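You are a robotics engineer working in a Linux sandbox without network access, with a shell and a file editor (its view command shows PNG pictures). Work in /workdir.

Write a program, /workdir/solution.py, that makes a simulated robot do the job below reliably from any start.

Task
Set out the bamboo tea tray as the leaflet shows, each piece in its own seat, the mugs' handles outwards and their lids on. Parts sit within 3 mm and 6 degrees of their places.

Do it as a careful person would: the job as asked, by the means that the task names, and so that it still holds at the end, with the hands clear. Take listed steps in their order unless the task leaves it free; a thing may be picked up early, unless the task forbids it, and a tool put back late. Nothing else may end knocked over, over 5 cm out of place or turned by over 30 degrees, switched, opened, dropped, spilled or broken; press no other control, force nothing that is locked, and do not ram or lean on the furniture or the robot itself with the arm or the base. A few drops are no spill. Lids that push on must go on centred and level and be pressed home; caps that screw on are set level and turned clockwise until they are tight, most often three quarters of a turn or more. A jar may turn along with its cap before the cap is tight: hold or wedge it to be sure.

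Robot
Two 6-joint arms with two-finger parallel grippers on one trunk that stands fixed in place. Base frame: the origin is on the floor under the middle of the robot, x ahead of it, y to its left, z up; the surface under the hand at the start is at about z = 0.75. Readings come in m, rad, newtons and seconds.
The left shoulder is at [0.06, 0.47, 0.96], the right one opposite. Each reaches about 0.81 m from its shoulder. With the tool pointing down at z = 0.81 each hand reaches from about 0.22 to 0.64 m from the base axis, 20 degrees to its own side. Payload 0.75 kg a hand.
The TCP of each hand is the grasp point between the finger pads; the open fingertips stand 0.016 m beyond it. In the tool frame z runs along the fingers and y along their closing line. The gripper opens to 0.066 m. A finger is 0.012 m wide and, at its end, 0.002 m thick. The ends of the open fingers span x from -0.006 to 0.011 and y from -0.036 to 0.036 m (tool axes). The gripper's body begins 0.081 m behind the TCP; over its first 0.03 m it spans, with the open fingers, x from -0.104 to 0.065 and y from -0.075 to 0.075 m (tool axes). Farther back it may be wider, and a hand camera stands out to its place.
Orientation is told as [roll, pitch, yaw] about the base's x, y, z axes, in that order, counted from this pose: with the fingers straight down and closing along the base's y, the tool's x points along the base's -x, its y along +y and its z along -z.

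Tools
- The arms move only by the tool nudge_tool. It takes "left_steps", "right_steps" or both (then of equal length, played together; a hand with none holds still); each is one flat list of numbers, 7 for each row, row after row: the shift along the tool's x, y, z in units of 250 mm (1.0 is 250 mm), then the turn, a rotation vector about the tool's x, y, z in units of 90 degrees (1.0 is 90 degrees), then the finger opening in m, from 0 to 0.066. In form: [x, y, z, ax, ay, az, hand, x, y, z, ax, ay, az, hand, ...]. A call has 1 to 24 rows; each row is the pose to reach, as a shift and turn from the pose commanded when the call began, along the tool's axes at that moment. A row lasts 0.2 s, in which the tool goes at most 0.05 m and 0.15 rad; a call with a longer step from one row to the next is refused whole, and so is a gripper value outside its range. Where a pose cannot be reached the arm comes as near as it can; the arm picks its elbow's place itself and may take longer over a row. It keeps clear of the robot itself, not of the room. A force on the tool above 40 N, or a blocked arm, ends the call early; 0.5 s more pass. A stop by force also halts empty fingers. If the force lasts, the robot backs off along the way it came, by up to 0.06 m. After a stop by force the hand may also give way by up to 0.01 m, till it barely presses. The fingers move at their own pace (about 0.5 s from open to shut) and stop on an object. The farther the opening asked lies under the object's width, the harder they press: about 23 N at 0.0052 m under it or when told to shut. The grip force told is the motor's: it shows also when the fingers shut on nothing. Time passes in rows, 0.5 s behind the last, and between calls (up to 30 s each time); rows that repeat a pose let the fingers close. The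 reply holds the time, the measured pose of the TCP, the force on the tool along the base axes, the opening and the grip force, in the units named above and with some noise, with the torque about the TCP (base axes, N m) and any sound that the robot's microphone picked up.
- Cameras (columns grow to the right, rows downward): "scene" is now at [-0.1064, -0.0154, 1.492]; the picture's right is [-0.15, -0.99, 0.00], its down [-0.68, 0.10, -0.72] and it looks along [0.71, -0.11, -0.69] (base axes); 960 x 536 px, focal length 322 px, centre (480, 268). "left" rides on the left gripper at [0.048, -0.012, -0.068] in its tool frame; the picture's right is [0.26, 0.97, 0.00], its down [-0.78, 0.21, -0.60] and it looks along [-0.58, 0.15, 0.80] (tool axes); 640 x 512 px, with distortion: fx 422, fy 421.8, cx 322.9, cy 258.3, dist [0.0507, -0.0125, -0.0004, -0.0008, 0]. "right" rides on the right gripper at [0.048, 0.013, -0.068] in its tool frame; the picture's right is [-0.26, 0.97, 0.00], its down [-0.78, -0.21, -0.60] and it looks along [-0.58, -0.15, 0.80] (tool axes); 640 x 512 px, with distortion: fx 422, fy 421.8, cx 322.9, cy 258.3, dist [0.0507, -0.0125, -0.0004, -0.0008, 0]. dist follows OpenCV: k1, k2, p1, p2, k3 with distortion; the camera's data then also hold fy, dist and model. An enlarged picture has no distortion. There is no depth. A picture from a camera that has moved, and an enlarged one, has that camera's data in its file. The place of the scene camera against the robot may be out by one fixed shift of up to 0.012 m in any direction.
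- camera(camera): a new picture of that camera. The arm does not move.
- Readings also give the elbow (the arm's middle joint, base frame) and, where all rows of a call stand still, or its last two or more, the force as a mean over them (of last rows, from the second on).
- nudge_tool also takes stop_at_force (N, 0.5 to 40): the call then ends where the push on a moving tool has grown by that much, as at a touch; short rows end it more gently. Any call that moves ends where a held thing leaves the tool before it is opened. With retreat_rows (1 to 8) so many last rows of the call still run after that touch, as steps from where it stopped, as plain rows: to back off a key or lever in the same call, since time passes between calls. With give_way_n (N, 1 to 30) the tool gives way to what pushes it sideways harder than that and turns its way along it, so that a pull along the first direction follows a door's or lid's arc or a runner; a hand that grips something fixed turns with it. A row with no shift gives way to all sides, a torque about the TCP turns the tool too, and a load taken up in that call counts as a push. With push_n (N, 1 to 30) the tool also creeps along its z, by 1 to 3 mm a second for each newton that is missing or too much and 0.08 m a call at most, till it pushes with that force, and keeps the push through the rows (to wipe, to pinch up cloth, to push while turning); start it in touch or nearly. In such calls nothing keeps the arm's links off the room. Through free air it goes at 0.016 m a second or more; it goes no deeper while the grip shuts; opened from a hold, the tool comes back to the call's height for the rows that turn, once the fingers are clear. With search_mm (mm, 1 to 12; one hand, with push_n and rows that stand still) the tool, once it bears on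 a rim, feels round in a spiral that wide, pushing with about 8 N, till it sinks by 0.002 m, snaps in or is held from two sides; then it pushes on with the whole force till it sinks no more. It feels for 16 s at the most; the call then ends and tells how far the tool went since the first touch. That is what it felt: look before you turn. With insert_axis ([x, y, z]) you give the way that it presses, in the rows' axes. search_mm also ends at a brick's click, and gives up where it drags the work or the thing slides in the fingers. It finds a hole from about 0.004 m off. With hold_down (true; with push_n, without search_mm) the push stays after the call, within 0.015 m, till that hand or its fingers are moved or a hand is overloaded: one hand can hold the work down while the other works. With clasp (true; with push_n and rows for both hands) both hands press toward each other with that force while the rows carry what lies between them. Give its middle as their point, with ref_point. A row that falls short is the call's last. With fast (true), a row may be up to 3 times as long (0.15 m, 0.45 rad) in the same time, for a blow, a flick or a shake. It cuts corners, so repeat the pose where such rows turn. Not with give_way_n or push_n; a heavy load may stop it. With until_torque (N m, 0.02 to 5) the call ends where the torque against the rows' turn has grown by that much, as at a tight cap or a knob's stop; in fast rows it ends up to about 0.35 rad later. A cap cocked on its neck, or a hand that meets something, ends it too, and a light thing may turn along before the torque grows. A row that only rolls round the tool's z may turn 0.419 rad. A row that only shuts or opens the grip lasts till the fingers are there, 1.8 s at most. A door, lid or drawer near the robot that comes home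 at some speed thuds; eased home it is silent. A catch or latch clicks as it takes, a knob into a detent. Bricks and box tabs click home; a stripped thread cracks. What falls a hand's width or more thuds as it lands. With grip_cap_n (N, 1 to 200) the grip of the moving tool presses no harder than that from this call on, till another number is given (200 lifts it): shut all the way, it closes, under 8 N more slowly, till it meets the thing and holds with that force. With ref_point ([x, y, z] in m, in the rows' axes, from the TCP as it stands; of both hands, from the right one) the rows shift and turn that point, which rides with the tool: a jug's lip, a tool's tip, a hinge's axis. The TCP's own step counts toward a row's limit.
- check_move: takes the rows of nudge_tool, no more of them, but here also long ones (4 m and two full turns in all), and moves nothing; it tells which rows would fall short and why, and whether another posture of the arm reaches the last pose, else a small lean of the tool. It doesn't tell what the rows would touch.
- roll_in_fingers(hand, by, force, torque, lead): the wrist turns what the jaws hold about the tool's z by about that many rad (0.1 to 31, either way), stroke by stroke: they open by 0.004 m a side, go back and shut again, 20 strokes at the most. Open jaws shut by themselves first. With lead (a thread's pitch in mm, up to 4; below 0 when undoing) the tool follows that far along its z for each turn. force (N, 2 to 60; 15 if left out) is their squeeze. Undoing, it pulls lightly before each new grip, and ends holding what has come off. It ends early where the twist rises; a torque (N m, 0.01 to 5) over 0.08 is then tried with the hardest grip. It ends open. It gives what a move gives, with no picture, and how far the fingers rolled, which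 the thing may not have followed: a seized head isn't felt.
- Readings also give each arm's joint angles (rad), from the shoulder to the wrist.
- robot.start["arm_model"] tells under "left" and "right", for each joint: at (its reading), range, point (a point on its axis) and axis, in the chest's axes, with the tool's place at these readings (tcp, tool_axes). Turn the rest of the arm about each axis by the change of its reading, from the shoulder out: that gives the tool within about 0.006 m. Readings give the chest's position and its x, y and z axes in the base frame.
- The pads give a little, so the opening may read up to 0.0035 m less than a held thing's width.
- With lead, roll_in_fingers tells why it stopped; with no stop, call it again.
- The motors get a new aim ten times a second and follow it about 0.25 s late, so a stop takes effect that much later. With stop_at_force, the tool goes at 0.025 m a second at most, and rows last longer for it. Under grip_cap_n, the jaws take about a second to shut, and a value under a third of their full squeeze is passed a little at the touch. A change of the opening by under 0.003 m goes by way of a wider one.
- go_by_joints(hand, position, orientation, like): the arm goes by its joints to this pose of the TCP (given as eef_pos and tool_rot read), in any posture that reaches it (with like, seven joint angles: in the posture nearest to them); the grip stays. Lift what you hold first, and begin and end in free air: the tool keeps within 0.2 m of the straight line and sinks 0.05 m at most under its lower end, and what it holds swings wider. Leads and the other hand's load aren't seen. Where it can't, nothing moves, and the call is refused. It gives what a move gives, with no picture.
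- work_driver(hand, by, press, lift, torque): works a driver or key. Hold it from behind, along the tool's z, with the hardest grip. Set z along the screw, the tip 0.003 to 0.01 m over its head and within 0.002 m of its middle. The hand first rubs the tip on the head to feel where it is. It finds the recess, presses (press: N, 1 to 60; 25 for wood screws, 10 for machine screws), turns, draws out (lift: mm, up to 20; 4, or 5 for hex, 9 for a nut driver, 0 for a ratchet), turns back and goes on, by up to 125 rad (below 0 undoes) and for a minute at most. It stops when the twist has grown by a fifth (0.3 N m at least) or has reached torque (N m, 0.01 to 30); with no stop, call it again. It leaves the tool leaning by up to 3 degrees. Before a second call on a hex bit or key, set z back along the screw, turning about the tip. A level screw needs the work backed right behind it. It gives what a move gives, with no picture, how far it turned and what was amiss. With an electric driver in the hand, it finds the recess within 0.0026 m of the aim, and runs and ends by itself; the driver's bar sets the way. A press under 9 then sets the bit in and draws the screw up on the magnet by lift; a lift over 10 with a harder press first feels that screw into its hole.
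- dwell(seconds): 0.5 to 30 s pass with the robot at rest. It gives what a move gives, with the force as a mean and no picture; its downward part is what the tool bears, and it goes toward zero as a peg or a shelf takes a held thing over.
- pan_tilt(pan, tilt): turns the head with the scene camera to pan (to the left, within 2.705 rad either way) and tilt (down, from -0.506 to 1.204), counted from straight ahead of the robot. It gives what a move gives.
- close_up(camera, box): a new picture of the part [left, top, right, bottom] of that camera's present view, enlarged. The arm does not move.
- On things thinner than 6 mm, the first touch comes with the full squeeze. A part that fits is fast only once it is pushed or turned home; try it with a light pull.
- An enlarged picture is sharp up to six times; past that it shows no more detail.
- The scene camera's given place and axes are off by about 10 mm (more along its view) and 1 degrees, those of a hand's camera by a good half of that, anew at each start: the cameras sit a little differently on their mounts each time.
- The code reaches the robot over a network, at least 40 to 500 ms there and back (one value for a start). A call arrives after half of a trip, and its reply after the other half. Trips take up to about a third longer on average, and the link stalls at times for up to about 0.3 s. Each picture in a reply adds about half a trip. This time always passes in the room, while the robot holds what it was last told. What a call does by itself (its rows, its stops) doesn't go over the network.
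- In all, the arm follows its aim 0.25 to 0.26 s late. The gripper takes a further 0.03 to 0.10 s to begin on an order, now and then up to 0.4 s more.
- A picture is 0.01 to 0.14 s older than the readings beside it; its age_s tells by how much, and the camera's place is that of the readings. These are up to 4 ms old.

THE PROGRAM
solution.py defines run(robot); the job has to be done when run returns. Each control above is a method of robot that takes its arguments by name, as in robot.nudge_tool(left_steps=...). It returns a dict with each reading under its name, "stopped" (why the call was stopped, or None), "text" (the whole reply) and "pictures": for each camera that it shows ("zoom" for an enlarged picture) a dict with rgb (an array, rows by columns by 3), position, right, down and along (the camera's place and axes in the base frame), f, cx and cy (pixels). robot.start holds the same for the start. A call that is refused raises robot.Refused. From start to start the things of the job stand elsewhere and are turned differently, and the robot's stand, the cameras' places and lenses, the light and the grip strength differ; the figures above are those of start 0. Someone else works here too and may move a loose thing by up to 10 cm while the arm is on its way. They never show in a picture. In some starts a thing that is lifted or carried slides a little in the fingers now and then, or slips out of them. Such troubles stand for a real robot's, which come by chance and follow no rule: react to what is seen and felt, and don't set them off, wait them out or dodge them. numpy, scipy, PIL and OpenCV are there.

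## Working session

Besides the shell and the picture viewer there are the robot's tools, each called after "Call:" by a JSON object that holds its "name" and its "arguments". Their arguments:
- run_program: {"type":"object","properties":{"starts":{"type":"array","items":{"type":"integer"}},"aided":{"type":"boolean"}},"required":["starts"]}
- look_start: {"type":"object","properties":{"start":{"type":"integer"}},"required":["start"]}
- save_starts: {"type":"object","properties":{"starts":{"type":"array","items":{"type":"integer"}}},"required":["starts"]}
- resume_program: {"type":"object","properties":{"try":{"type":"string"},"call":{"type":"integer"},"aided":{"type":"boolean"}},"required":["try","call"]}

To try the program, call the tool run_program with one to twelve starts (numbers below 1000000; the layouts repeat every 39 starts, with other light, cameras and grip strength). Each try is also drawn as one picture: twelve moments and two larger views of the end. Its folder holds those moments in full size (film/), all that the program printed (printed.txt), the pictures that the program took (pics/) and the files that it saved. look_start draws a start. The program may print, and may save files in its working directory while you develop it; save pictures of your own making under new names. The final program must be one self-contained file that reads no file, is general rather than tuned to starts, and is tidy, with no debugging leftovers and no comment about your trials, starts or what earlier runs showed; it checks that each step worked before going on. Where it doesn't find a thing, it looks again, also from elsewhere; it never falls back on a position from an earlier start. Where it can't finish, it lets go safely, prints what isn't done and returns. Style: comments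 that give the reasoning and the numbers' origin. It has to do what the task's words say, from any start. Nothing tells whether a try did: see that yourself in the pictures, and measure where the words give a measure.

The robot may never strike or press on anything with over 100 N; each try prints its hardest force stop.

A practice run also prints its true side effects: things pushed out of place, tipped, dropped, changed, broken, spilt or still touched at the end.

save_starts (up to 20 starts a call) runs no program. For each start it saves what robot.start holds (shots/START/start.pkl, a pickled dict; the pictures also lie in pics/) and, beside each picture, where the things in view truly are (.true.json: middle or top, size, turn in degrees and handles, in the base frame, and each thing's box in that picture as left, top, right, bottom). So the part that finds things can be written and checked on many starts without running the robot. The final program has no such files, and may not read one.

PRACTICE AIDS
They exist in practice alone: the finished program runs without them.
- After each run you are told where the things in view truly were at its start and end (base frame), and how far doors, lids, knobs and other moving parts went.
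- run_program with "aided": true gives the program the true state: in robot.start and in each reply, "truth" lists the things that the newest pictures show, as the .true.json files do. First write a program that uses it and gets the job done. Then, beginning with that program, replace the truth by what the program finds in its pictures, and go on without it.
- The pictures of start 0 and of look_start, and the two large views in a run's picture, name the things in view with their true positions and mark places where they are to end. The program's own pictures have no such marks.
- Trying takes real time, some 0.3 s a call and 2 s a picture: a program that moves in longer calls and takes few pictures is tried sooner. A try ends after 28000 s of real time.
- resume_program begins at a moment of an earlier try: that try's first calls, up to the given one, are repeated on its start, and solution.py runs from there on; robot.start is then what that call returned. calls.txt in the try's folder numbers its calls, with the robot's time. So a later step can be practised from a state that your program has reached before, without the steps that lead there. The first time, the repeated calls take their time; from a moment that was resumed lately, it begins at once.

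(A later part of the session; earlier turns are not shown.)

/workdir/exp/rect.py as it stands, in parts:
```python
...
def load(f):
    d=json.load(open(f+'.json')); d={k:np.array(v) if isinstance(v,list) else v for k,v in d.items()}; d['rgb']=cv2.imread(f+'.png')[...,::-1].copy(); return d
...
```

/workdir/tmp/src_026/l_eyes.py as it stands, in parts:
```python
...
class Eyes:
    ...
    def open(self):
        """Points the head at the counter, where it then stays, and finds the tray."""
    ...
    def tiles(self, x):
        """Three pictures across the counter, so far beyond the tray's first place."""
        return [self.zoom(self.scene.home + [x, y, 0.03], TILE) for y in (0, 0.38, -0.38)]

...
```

View /workdir/tmp/end_026_0.png

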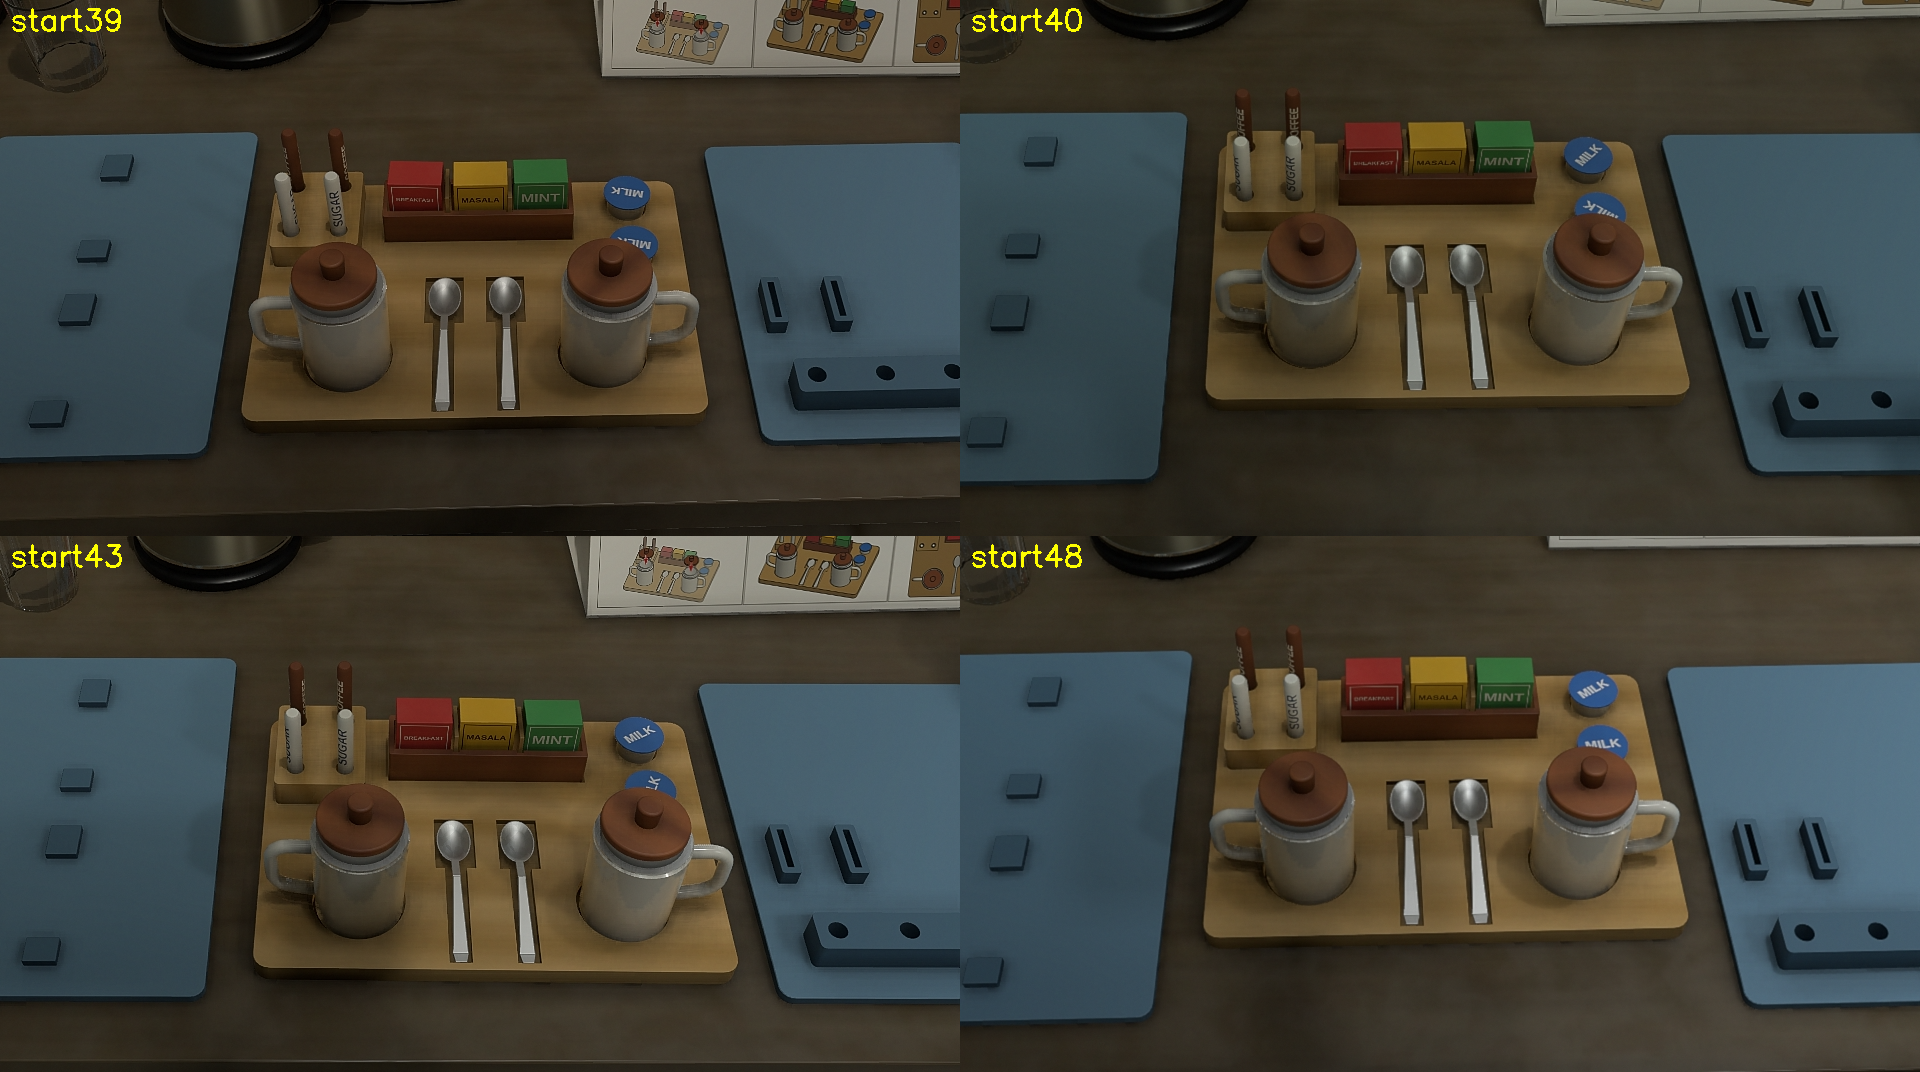

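View /workdir/tmp/end_026_1.png

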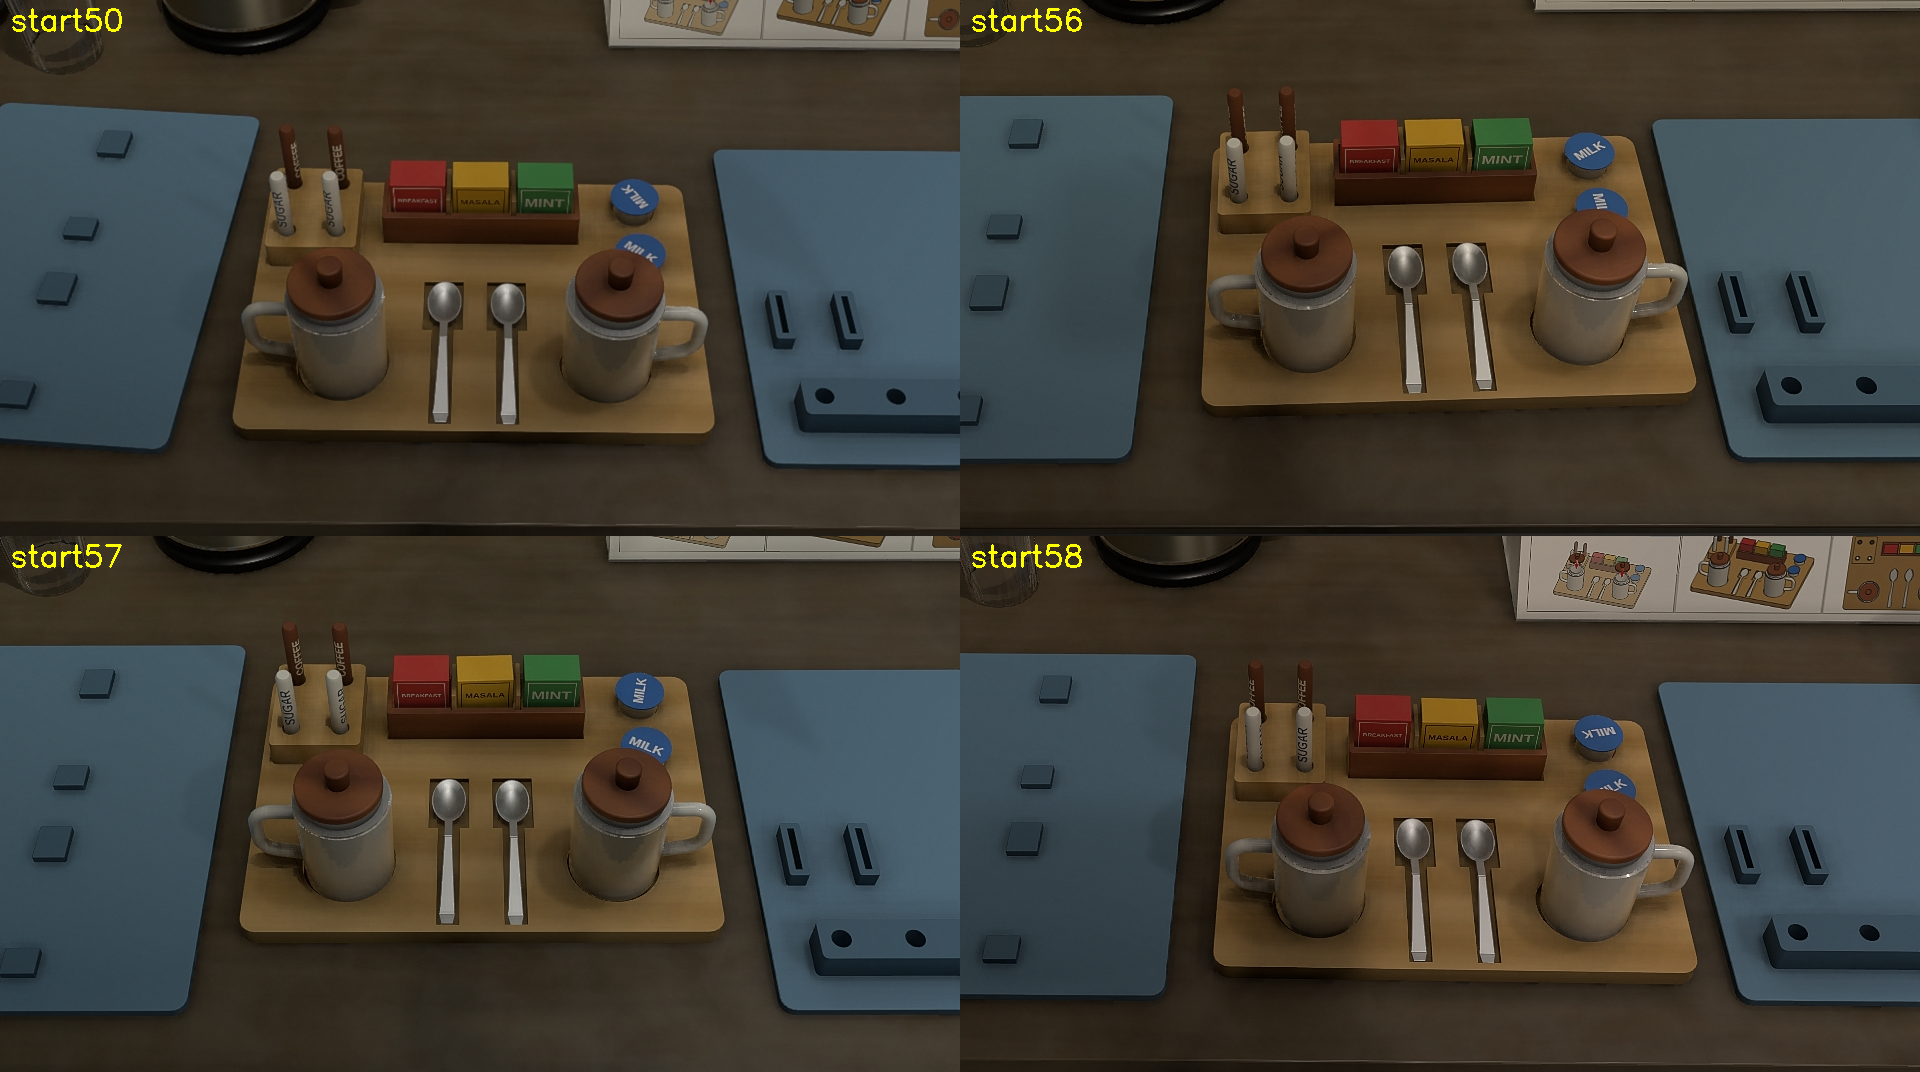

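View /workdir/tmp/end_026_2.png

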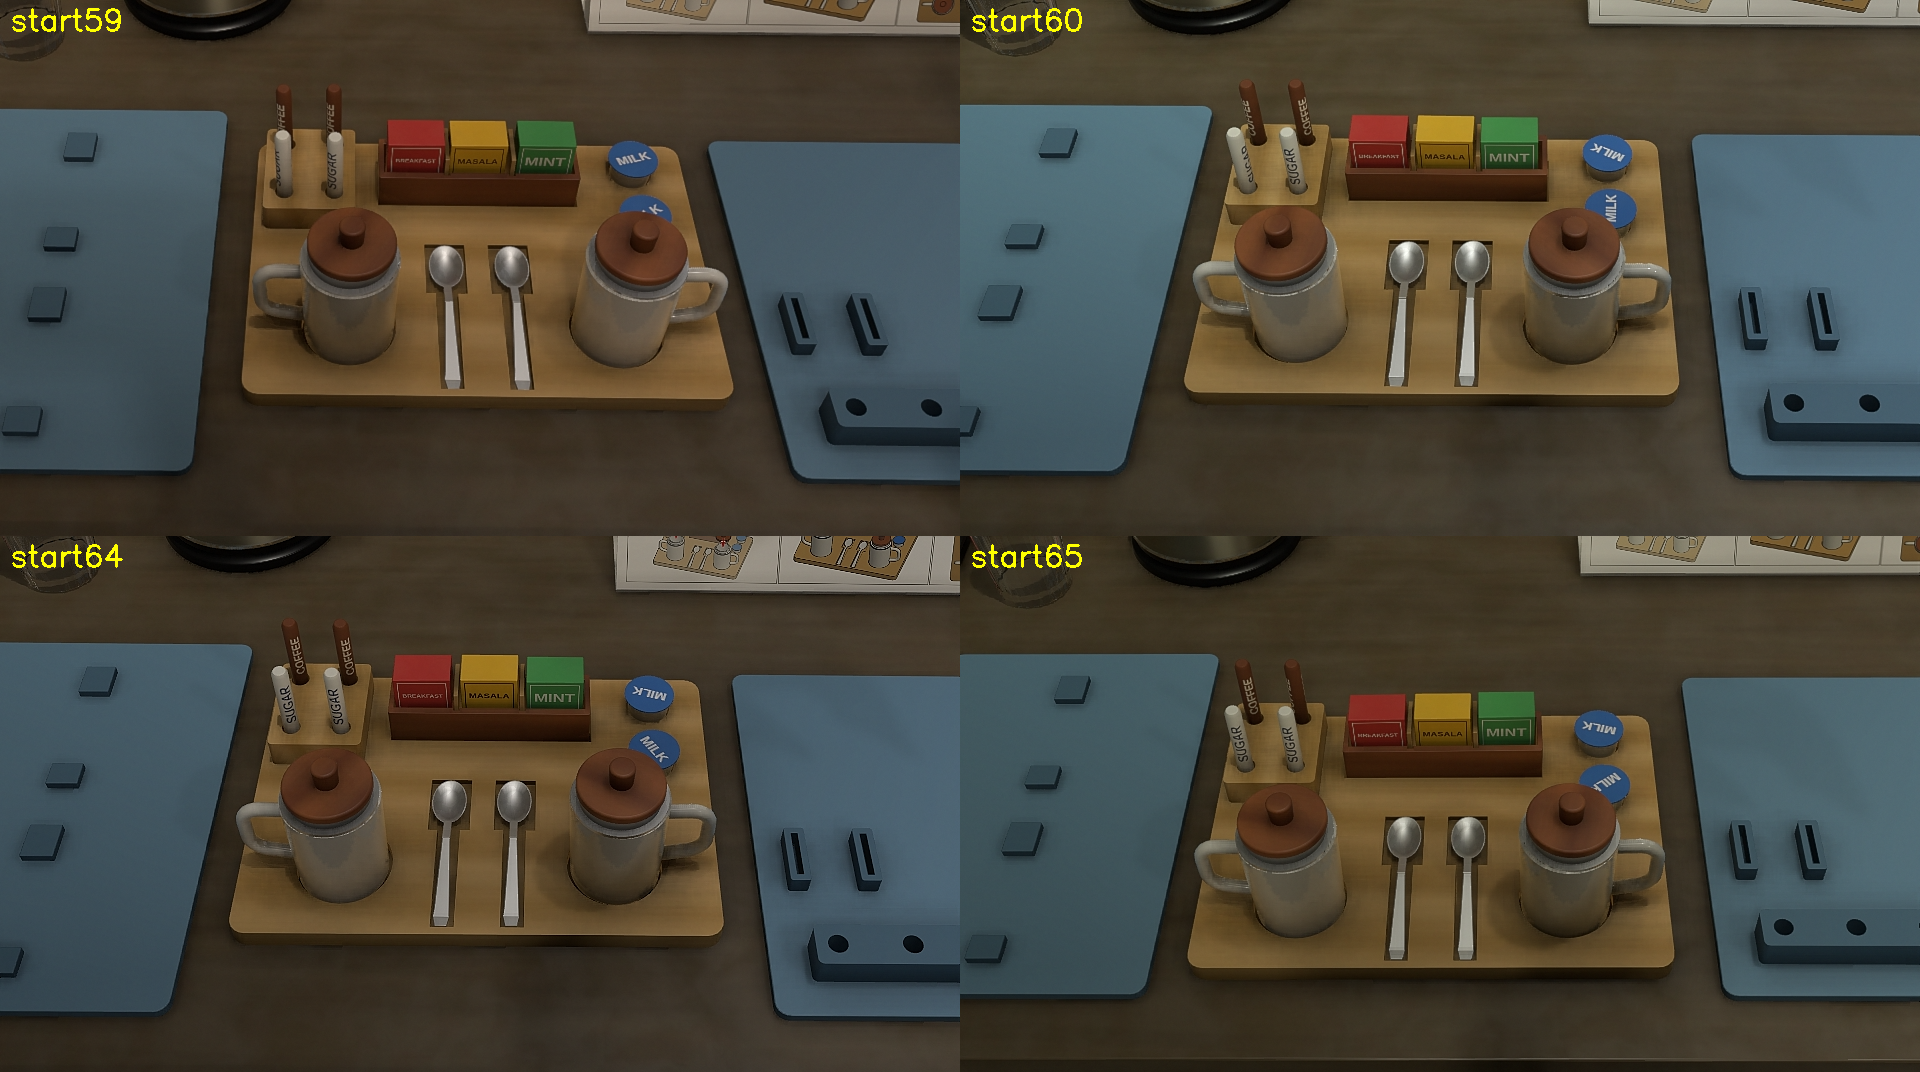

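```bash
cd /workdir; cat > exp/lean.py <<'E'
import sys,glob,json,re,cv2,numpy as np
run=sys.argv[1]
for d in sorted(glob.glob(f'runs/{run}_start*'),key=lambda s:int(s.split('start')[1])):
    z=sorted(glob.glob(d+'/pics/*_zoom.png'),key=lambda s:int(re.findall(r'(\d+)_zoom',s)[0]))[-3:]
    best=None
    for f in z:
        j=json.load(open(f[:-4]+'.json'))
        P=np.array([0.50,0.0,0.80])-np.array(j['position'])
        u=j['cx']+j['f']*P@j['right']/(P@j['along'])
        if best is None or abs(u-480)<best[0]: best=(abs(u-480),f,j)
    _,f,j=best
    im=cv2.imread(f).astype(float)
    dn=np.array([0,0,-1.])
    vp=np.array([j['cx']+j['f']*dn@j['right']/(dn@j['along']), j['cy']+j['f']*dn@j['down']/(dn@j['along'])])
    b,g,r=im[...,0],im[...,1],im[...,2]
    white=(b>0.78*r)&(b<1.08*r)&(r>62)
    brown=(r>1.55*g)&(r>35)
    out=[]
    for name,m,box in (('sugar',white,(255,110,365,245)),('coffee',brown,(255,70,365,195))):
        mm=np.zeros(m.shape,np.uint8); mm[box[1]:box[3],box[0]:box[2]]=m[box[1]:box[3],box[0]:box[2]]
        mm=cv2.morphologyEx(mm,cv2.MORPH_CLOSE,np.ones((9,5),np.uint8))
        n,lab,st,ce=cv2.connectedComponentsWithStats(mm)
        for k in range(1,n):
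            if st[k,3]>38 and st[k,4]>300 and st[k,2]<35:
                ys,xs=np.nonzero(lab==k)
                h=np.zeros_like(mm); cv2.fillConvexPoly(h,cv2.convexHull(np.c_[xs,ys]),1)
                ys,xs=np.nonzero(h); p=np.c_[xs,ys]; c=p.mean(0)
                a=np.linalg.svd(p-c,full_matrices=False)[2][0]; a=a*np.sign(a[1])
                v=vp-c
                out.append('%s %+.1f'%(name,np.degrees(np.arctan2(a[0],a[1])-np.arctan2(v[0],v[1]))))
    print(d.split('_')[1],'; '.join(out))
E
python3 exp/lean.py 026
```

```text
start39 sugar -0.4; sugar +1.5; coffee +2.8; coffee +4.9
start40 sugar -2.0; sugar -2.5; coffee +5.5
start43 sugar -1.2; sugar -1.6; coffee +2.0; coffee +4.2
start48 sugar +1.1; sugar +0.5; coffee +3.6; coffee +4.5
start50 sugar -0.9; sugar -3.6; coffee +1.6; coffee +3.0
start56 sugar -4.8; coffee +2.6; coffee +4.5
start57 sugar -0.4; sugar +2.6; coffee +3.0; coffee +3.0
start58 sugar +1.3; sugar -2.3; coffee +5.8; coffee +1.8
start59 sugar -7.2; sugar -4.0; coffee +6.0; coffee +1.4
start60 sugar +1.6; sugar -1.3; coffee -1.0; coffee +0.8
start64 sugar +0.3; sugar -2.2; coffee -1.4; coffee +0.7
start65 sugar -0.1; sugar -0.1; coffee +4.8; coffee +2.0
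```

```bash
cd /workdir; cat > exp/lean.py <<'E'
import sys,glob,json,re,cv2,numpy as np
run=sys.argv[1]; tiles=[]; K=4
for d in sorted(glob.glob(f'runs/{run}_start*'),key=lambda s:int(s.split('start')[1])):
    z=sorted(glob.glob(d+'/pics/*_zoom.png'),key=lambda s:int(re.findall(r'(\d+)_zoom',s)[0]))[-3:]
    best=None
    for f in z:
        j=json.load(open(f[:-4]+'.json'))
        P=np.array([0.50,0.0,0.80])-np.array(j['position'])
        u=j['cx']+j['f']*P@j['right']/(P@j['along'])
        if best is None or abs(u-480)<best[0]: best=(abs(u-480),f,j)
    _,f,j=best
    R,D,A,C=(np.array(j[k]) for k in('right','down','along','position'))
    pr=lambda P:np.array([j['cx']+j['f']*(P-C)@R/((P-C)@A), j['cy']+j['f']*(P-C)@D/((P-C)@A)])
    raw=cv2.imread(f); im=raw.astype(float)
    b,g,r=im[...,0],im[...,1],im[...,2]
    white=(b>0.78*r)&(b<1.08*r)&(r>50)
    brown=(r>1.55*g)&(r>30)
    tops=[]
    for name,m,box in (('sugar',white,(255,110,365,245)),('coffee',brown,(255,70,365,195))):
        mm=np.zeros(m.shape,np.uint8); mm[box[1]:box[3],box[0]:box[2]]=m[box[1]:box[3],box[0]:box[2]]
        mm=cv2.morphologyEx(mm,cv2.MORPH_OPEN,np.ones((2,2),np.uint8))
        mm=cv2.morphologyEx(mm,cv2.MORPH_CLOSE,np.ones((9,5),np.uint8))
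        n,lab,st,ce=cv2.connectedComponentsWithStats(mm)
        for k in range(1,n):
            if st[k,3]>20 and st[k,4]>200 and st[k,2]<35:
                ys,xs=np.nonzero(lab==k); s=ys<ys.min()+12
                tops.append((xs[s].mean(),ys[s].mean()))
    y0=int(min(t[1] for t in tops))-14; x0=int(np.mean([t[0] for t in tops]))-50
    t=cv2.resize(cv2.convertScaleAbs(raw[y0:y0+130,x0:x0+110],alpha=1.7),None,fx=K,fy=K,interpolation=cv2.INTER_CUBIC)
    q=lambda p:tuple(int(round(v*16)) for v in (np.array(p)-[x0,y0]+.5)*K-.5)
    for u,v in tops:
        ray=A+R*(u-j['cx'])/j['f']+D*(v-j['cy'])/j['f']; T=C+ray*(0.845-C[2])/ray[2]
        for a,col in((0,(0,255,0)),(6,(0,0,255)),(-6,(0,0,255))):
            B=T+0.05*np.array([0,np.sin(np.radians(a)),-1])
            cv2.line(t,q((u,v) if a==0 else pr(T+.75*(B-T))),q(pr(B)),col,1,cv2.LINE_AA,4)
    cv2.putText(t,d.split('start')[1],(190,25),0,.9,(0,255,255),2); tiles.append(t)
while len(tiles)%4: tiles.append(np.zeros_like(tiles[0]))
cv2.imwrite(f'tmp/lean_{run}.png',np.vstack([np.hstack(tiles[k:k+4]) for k in range(0,len(tiles),4)]))
E
python3 exp/lean.py 026
```

```text
(no output)
```

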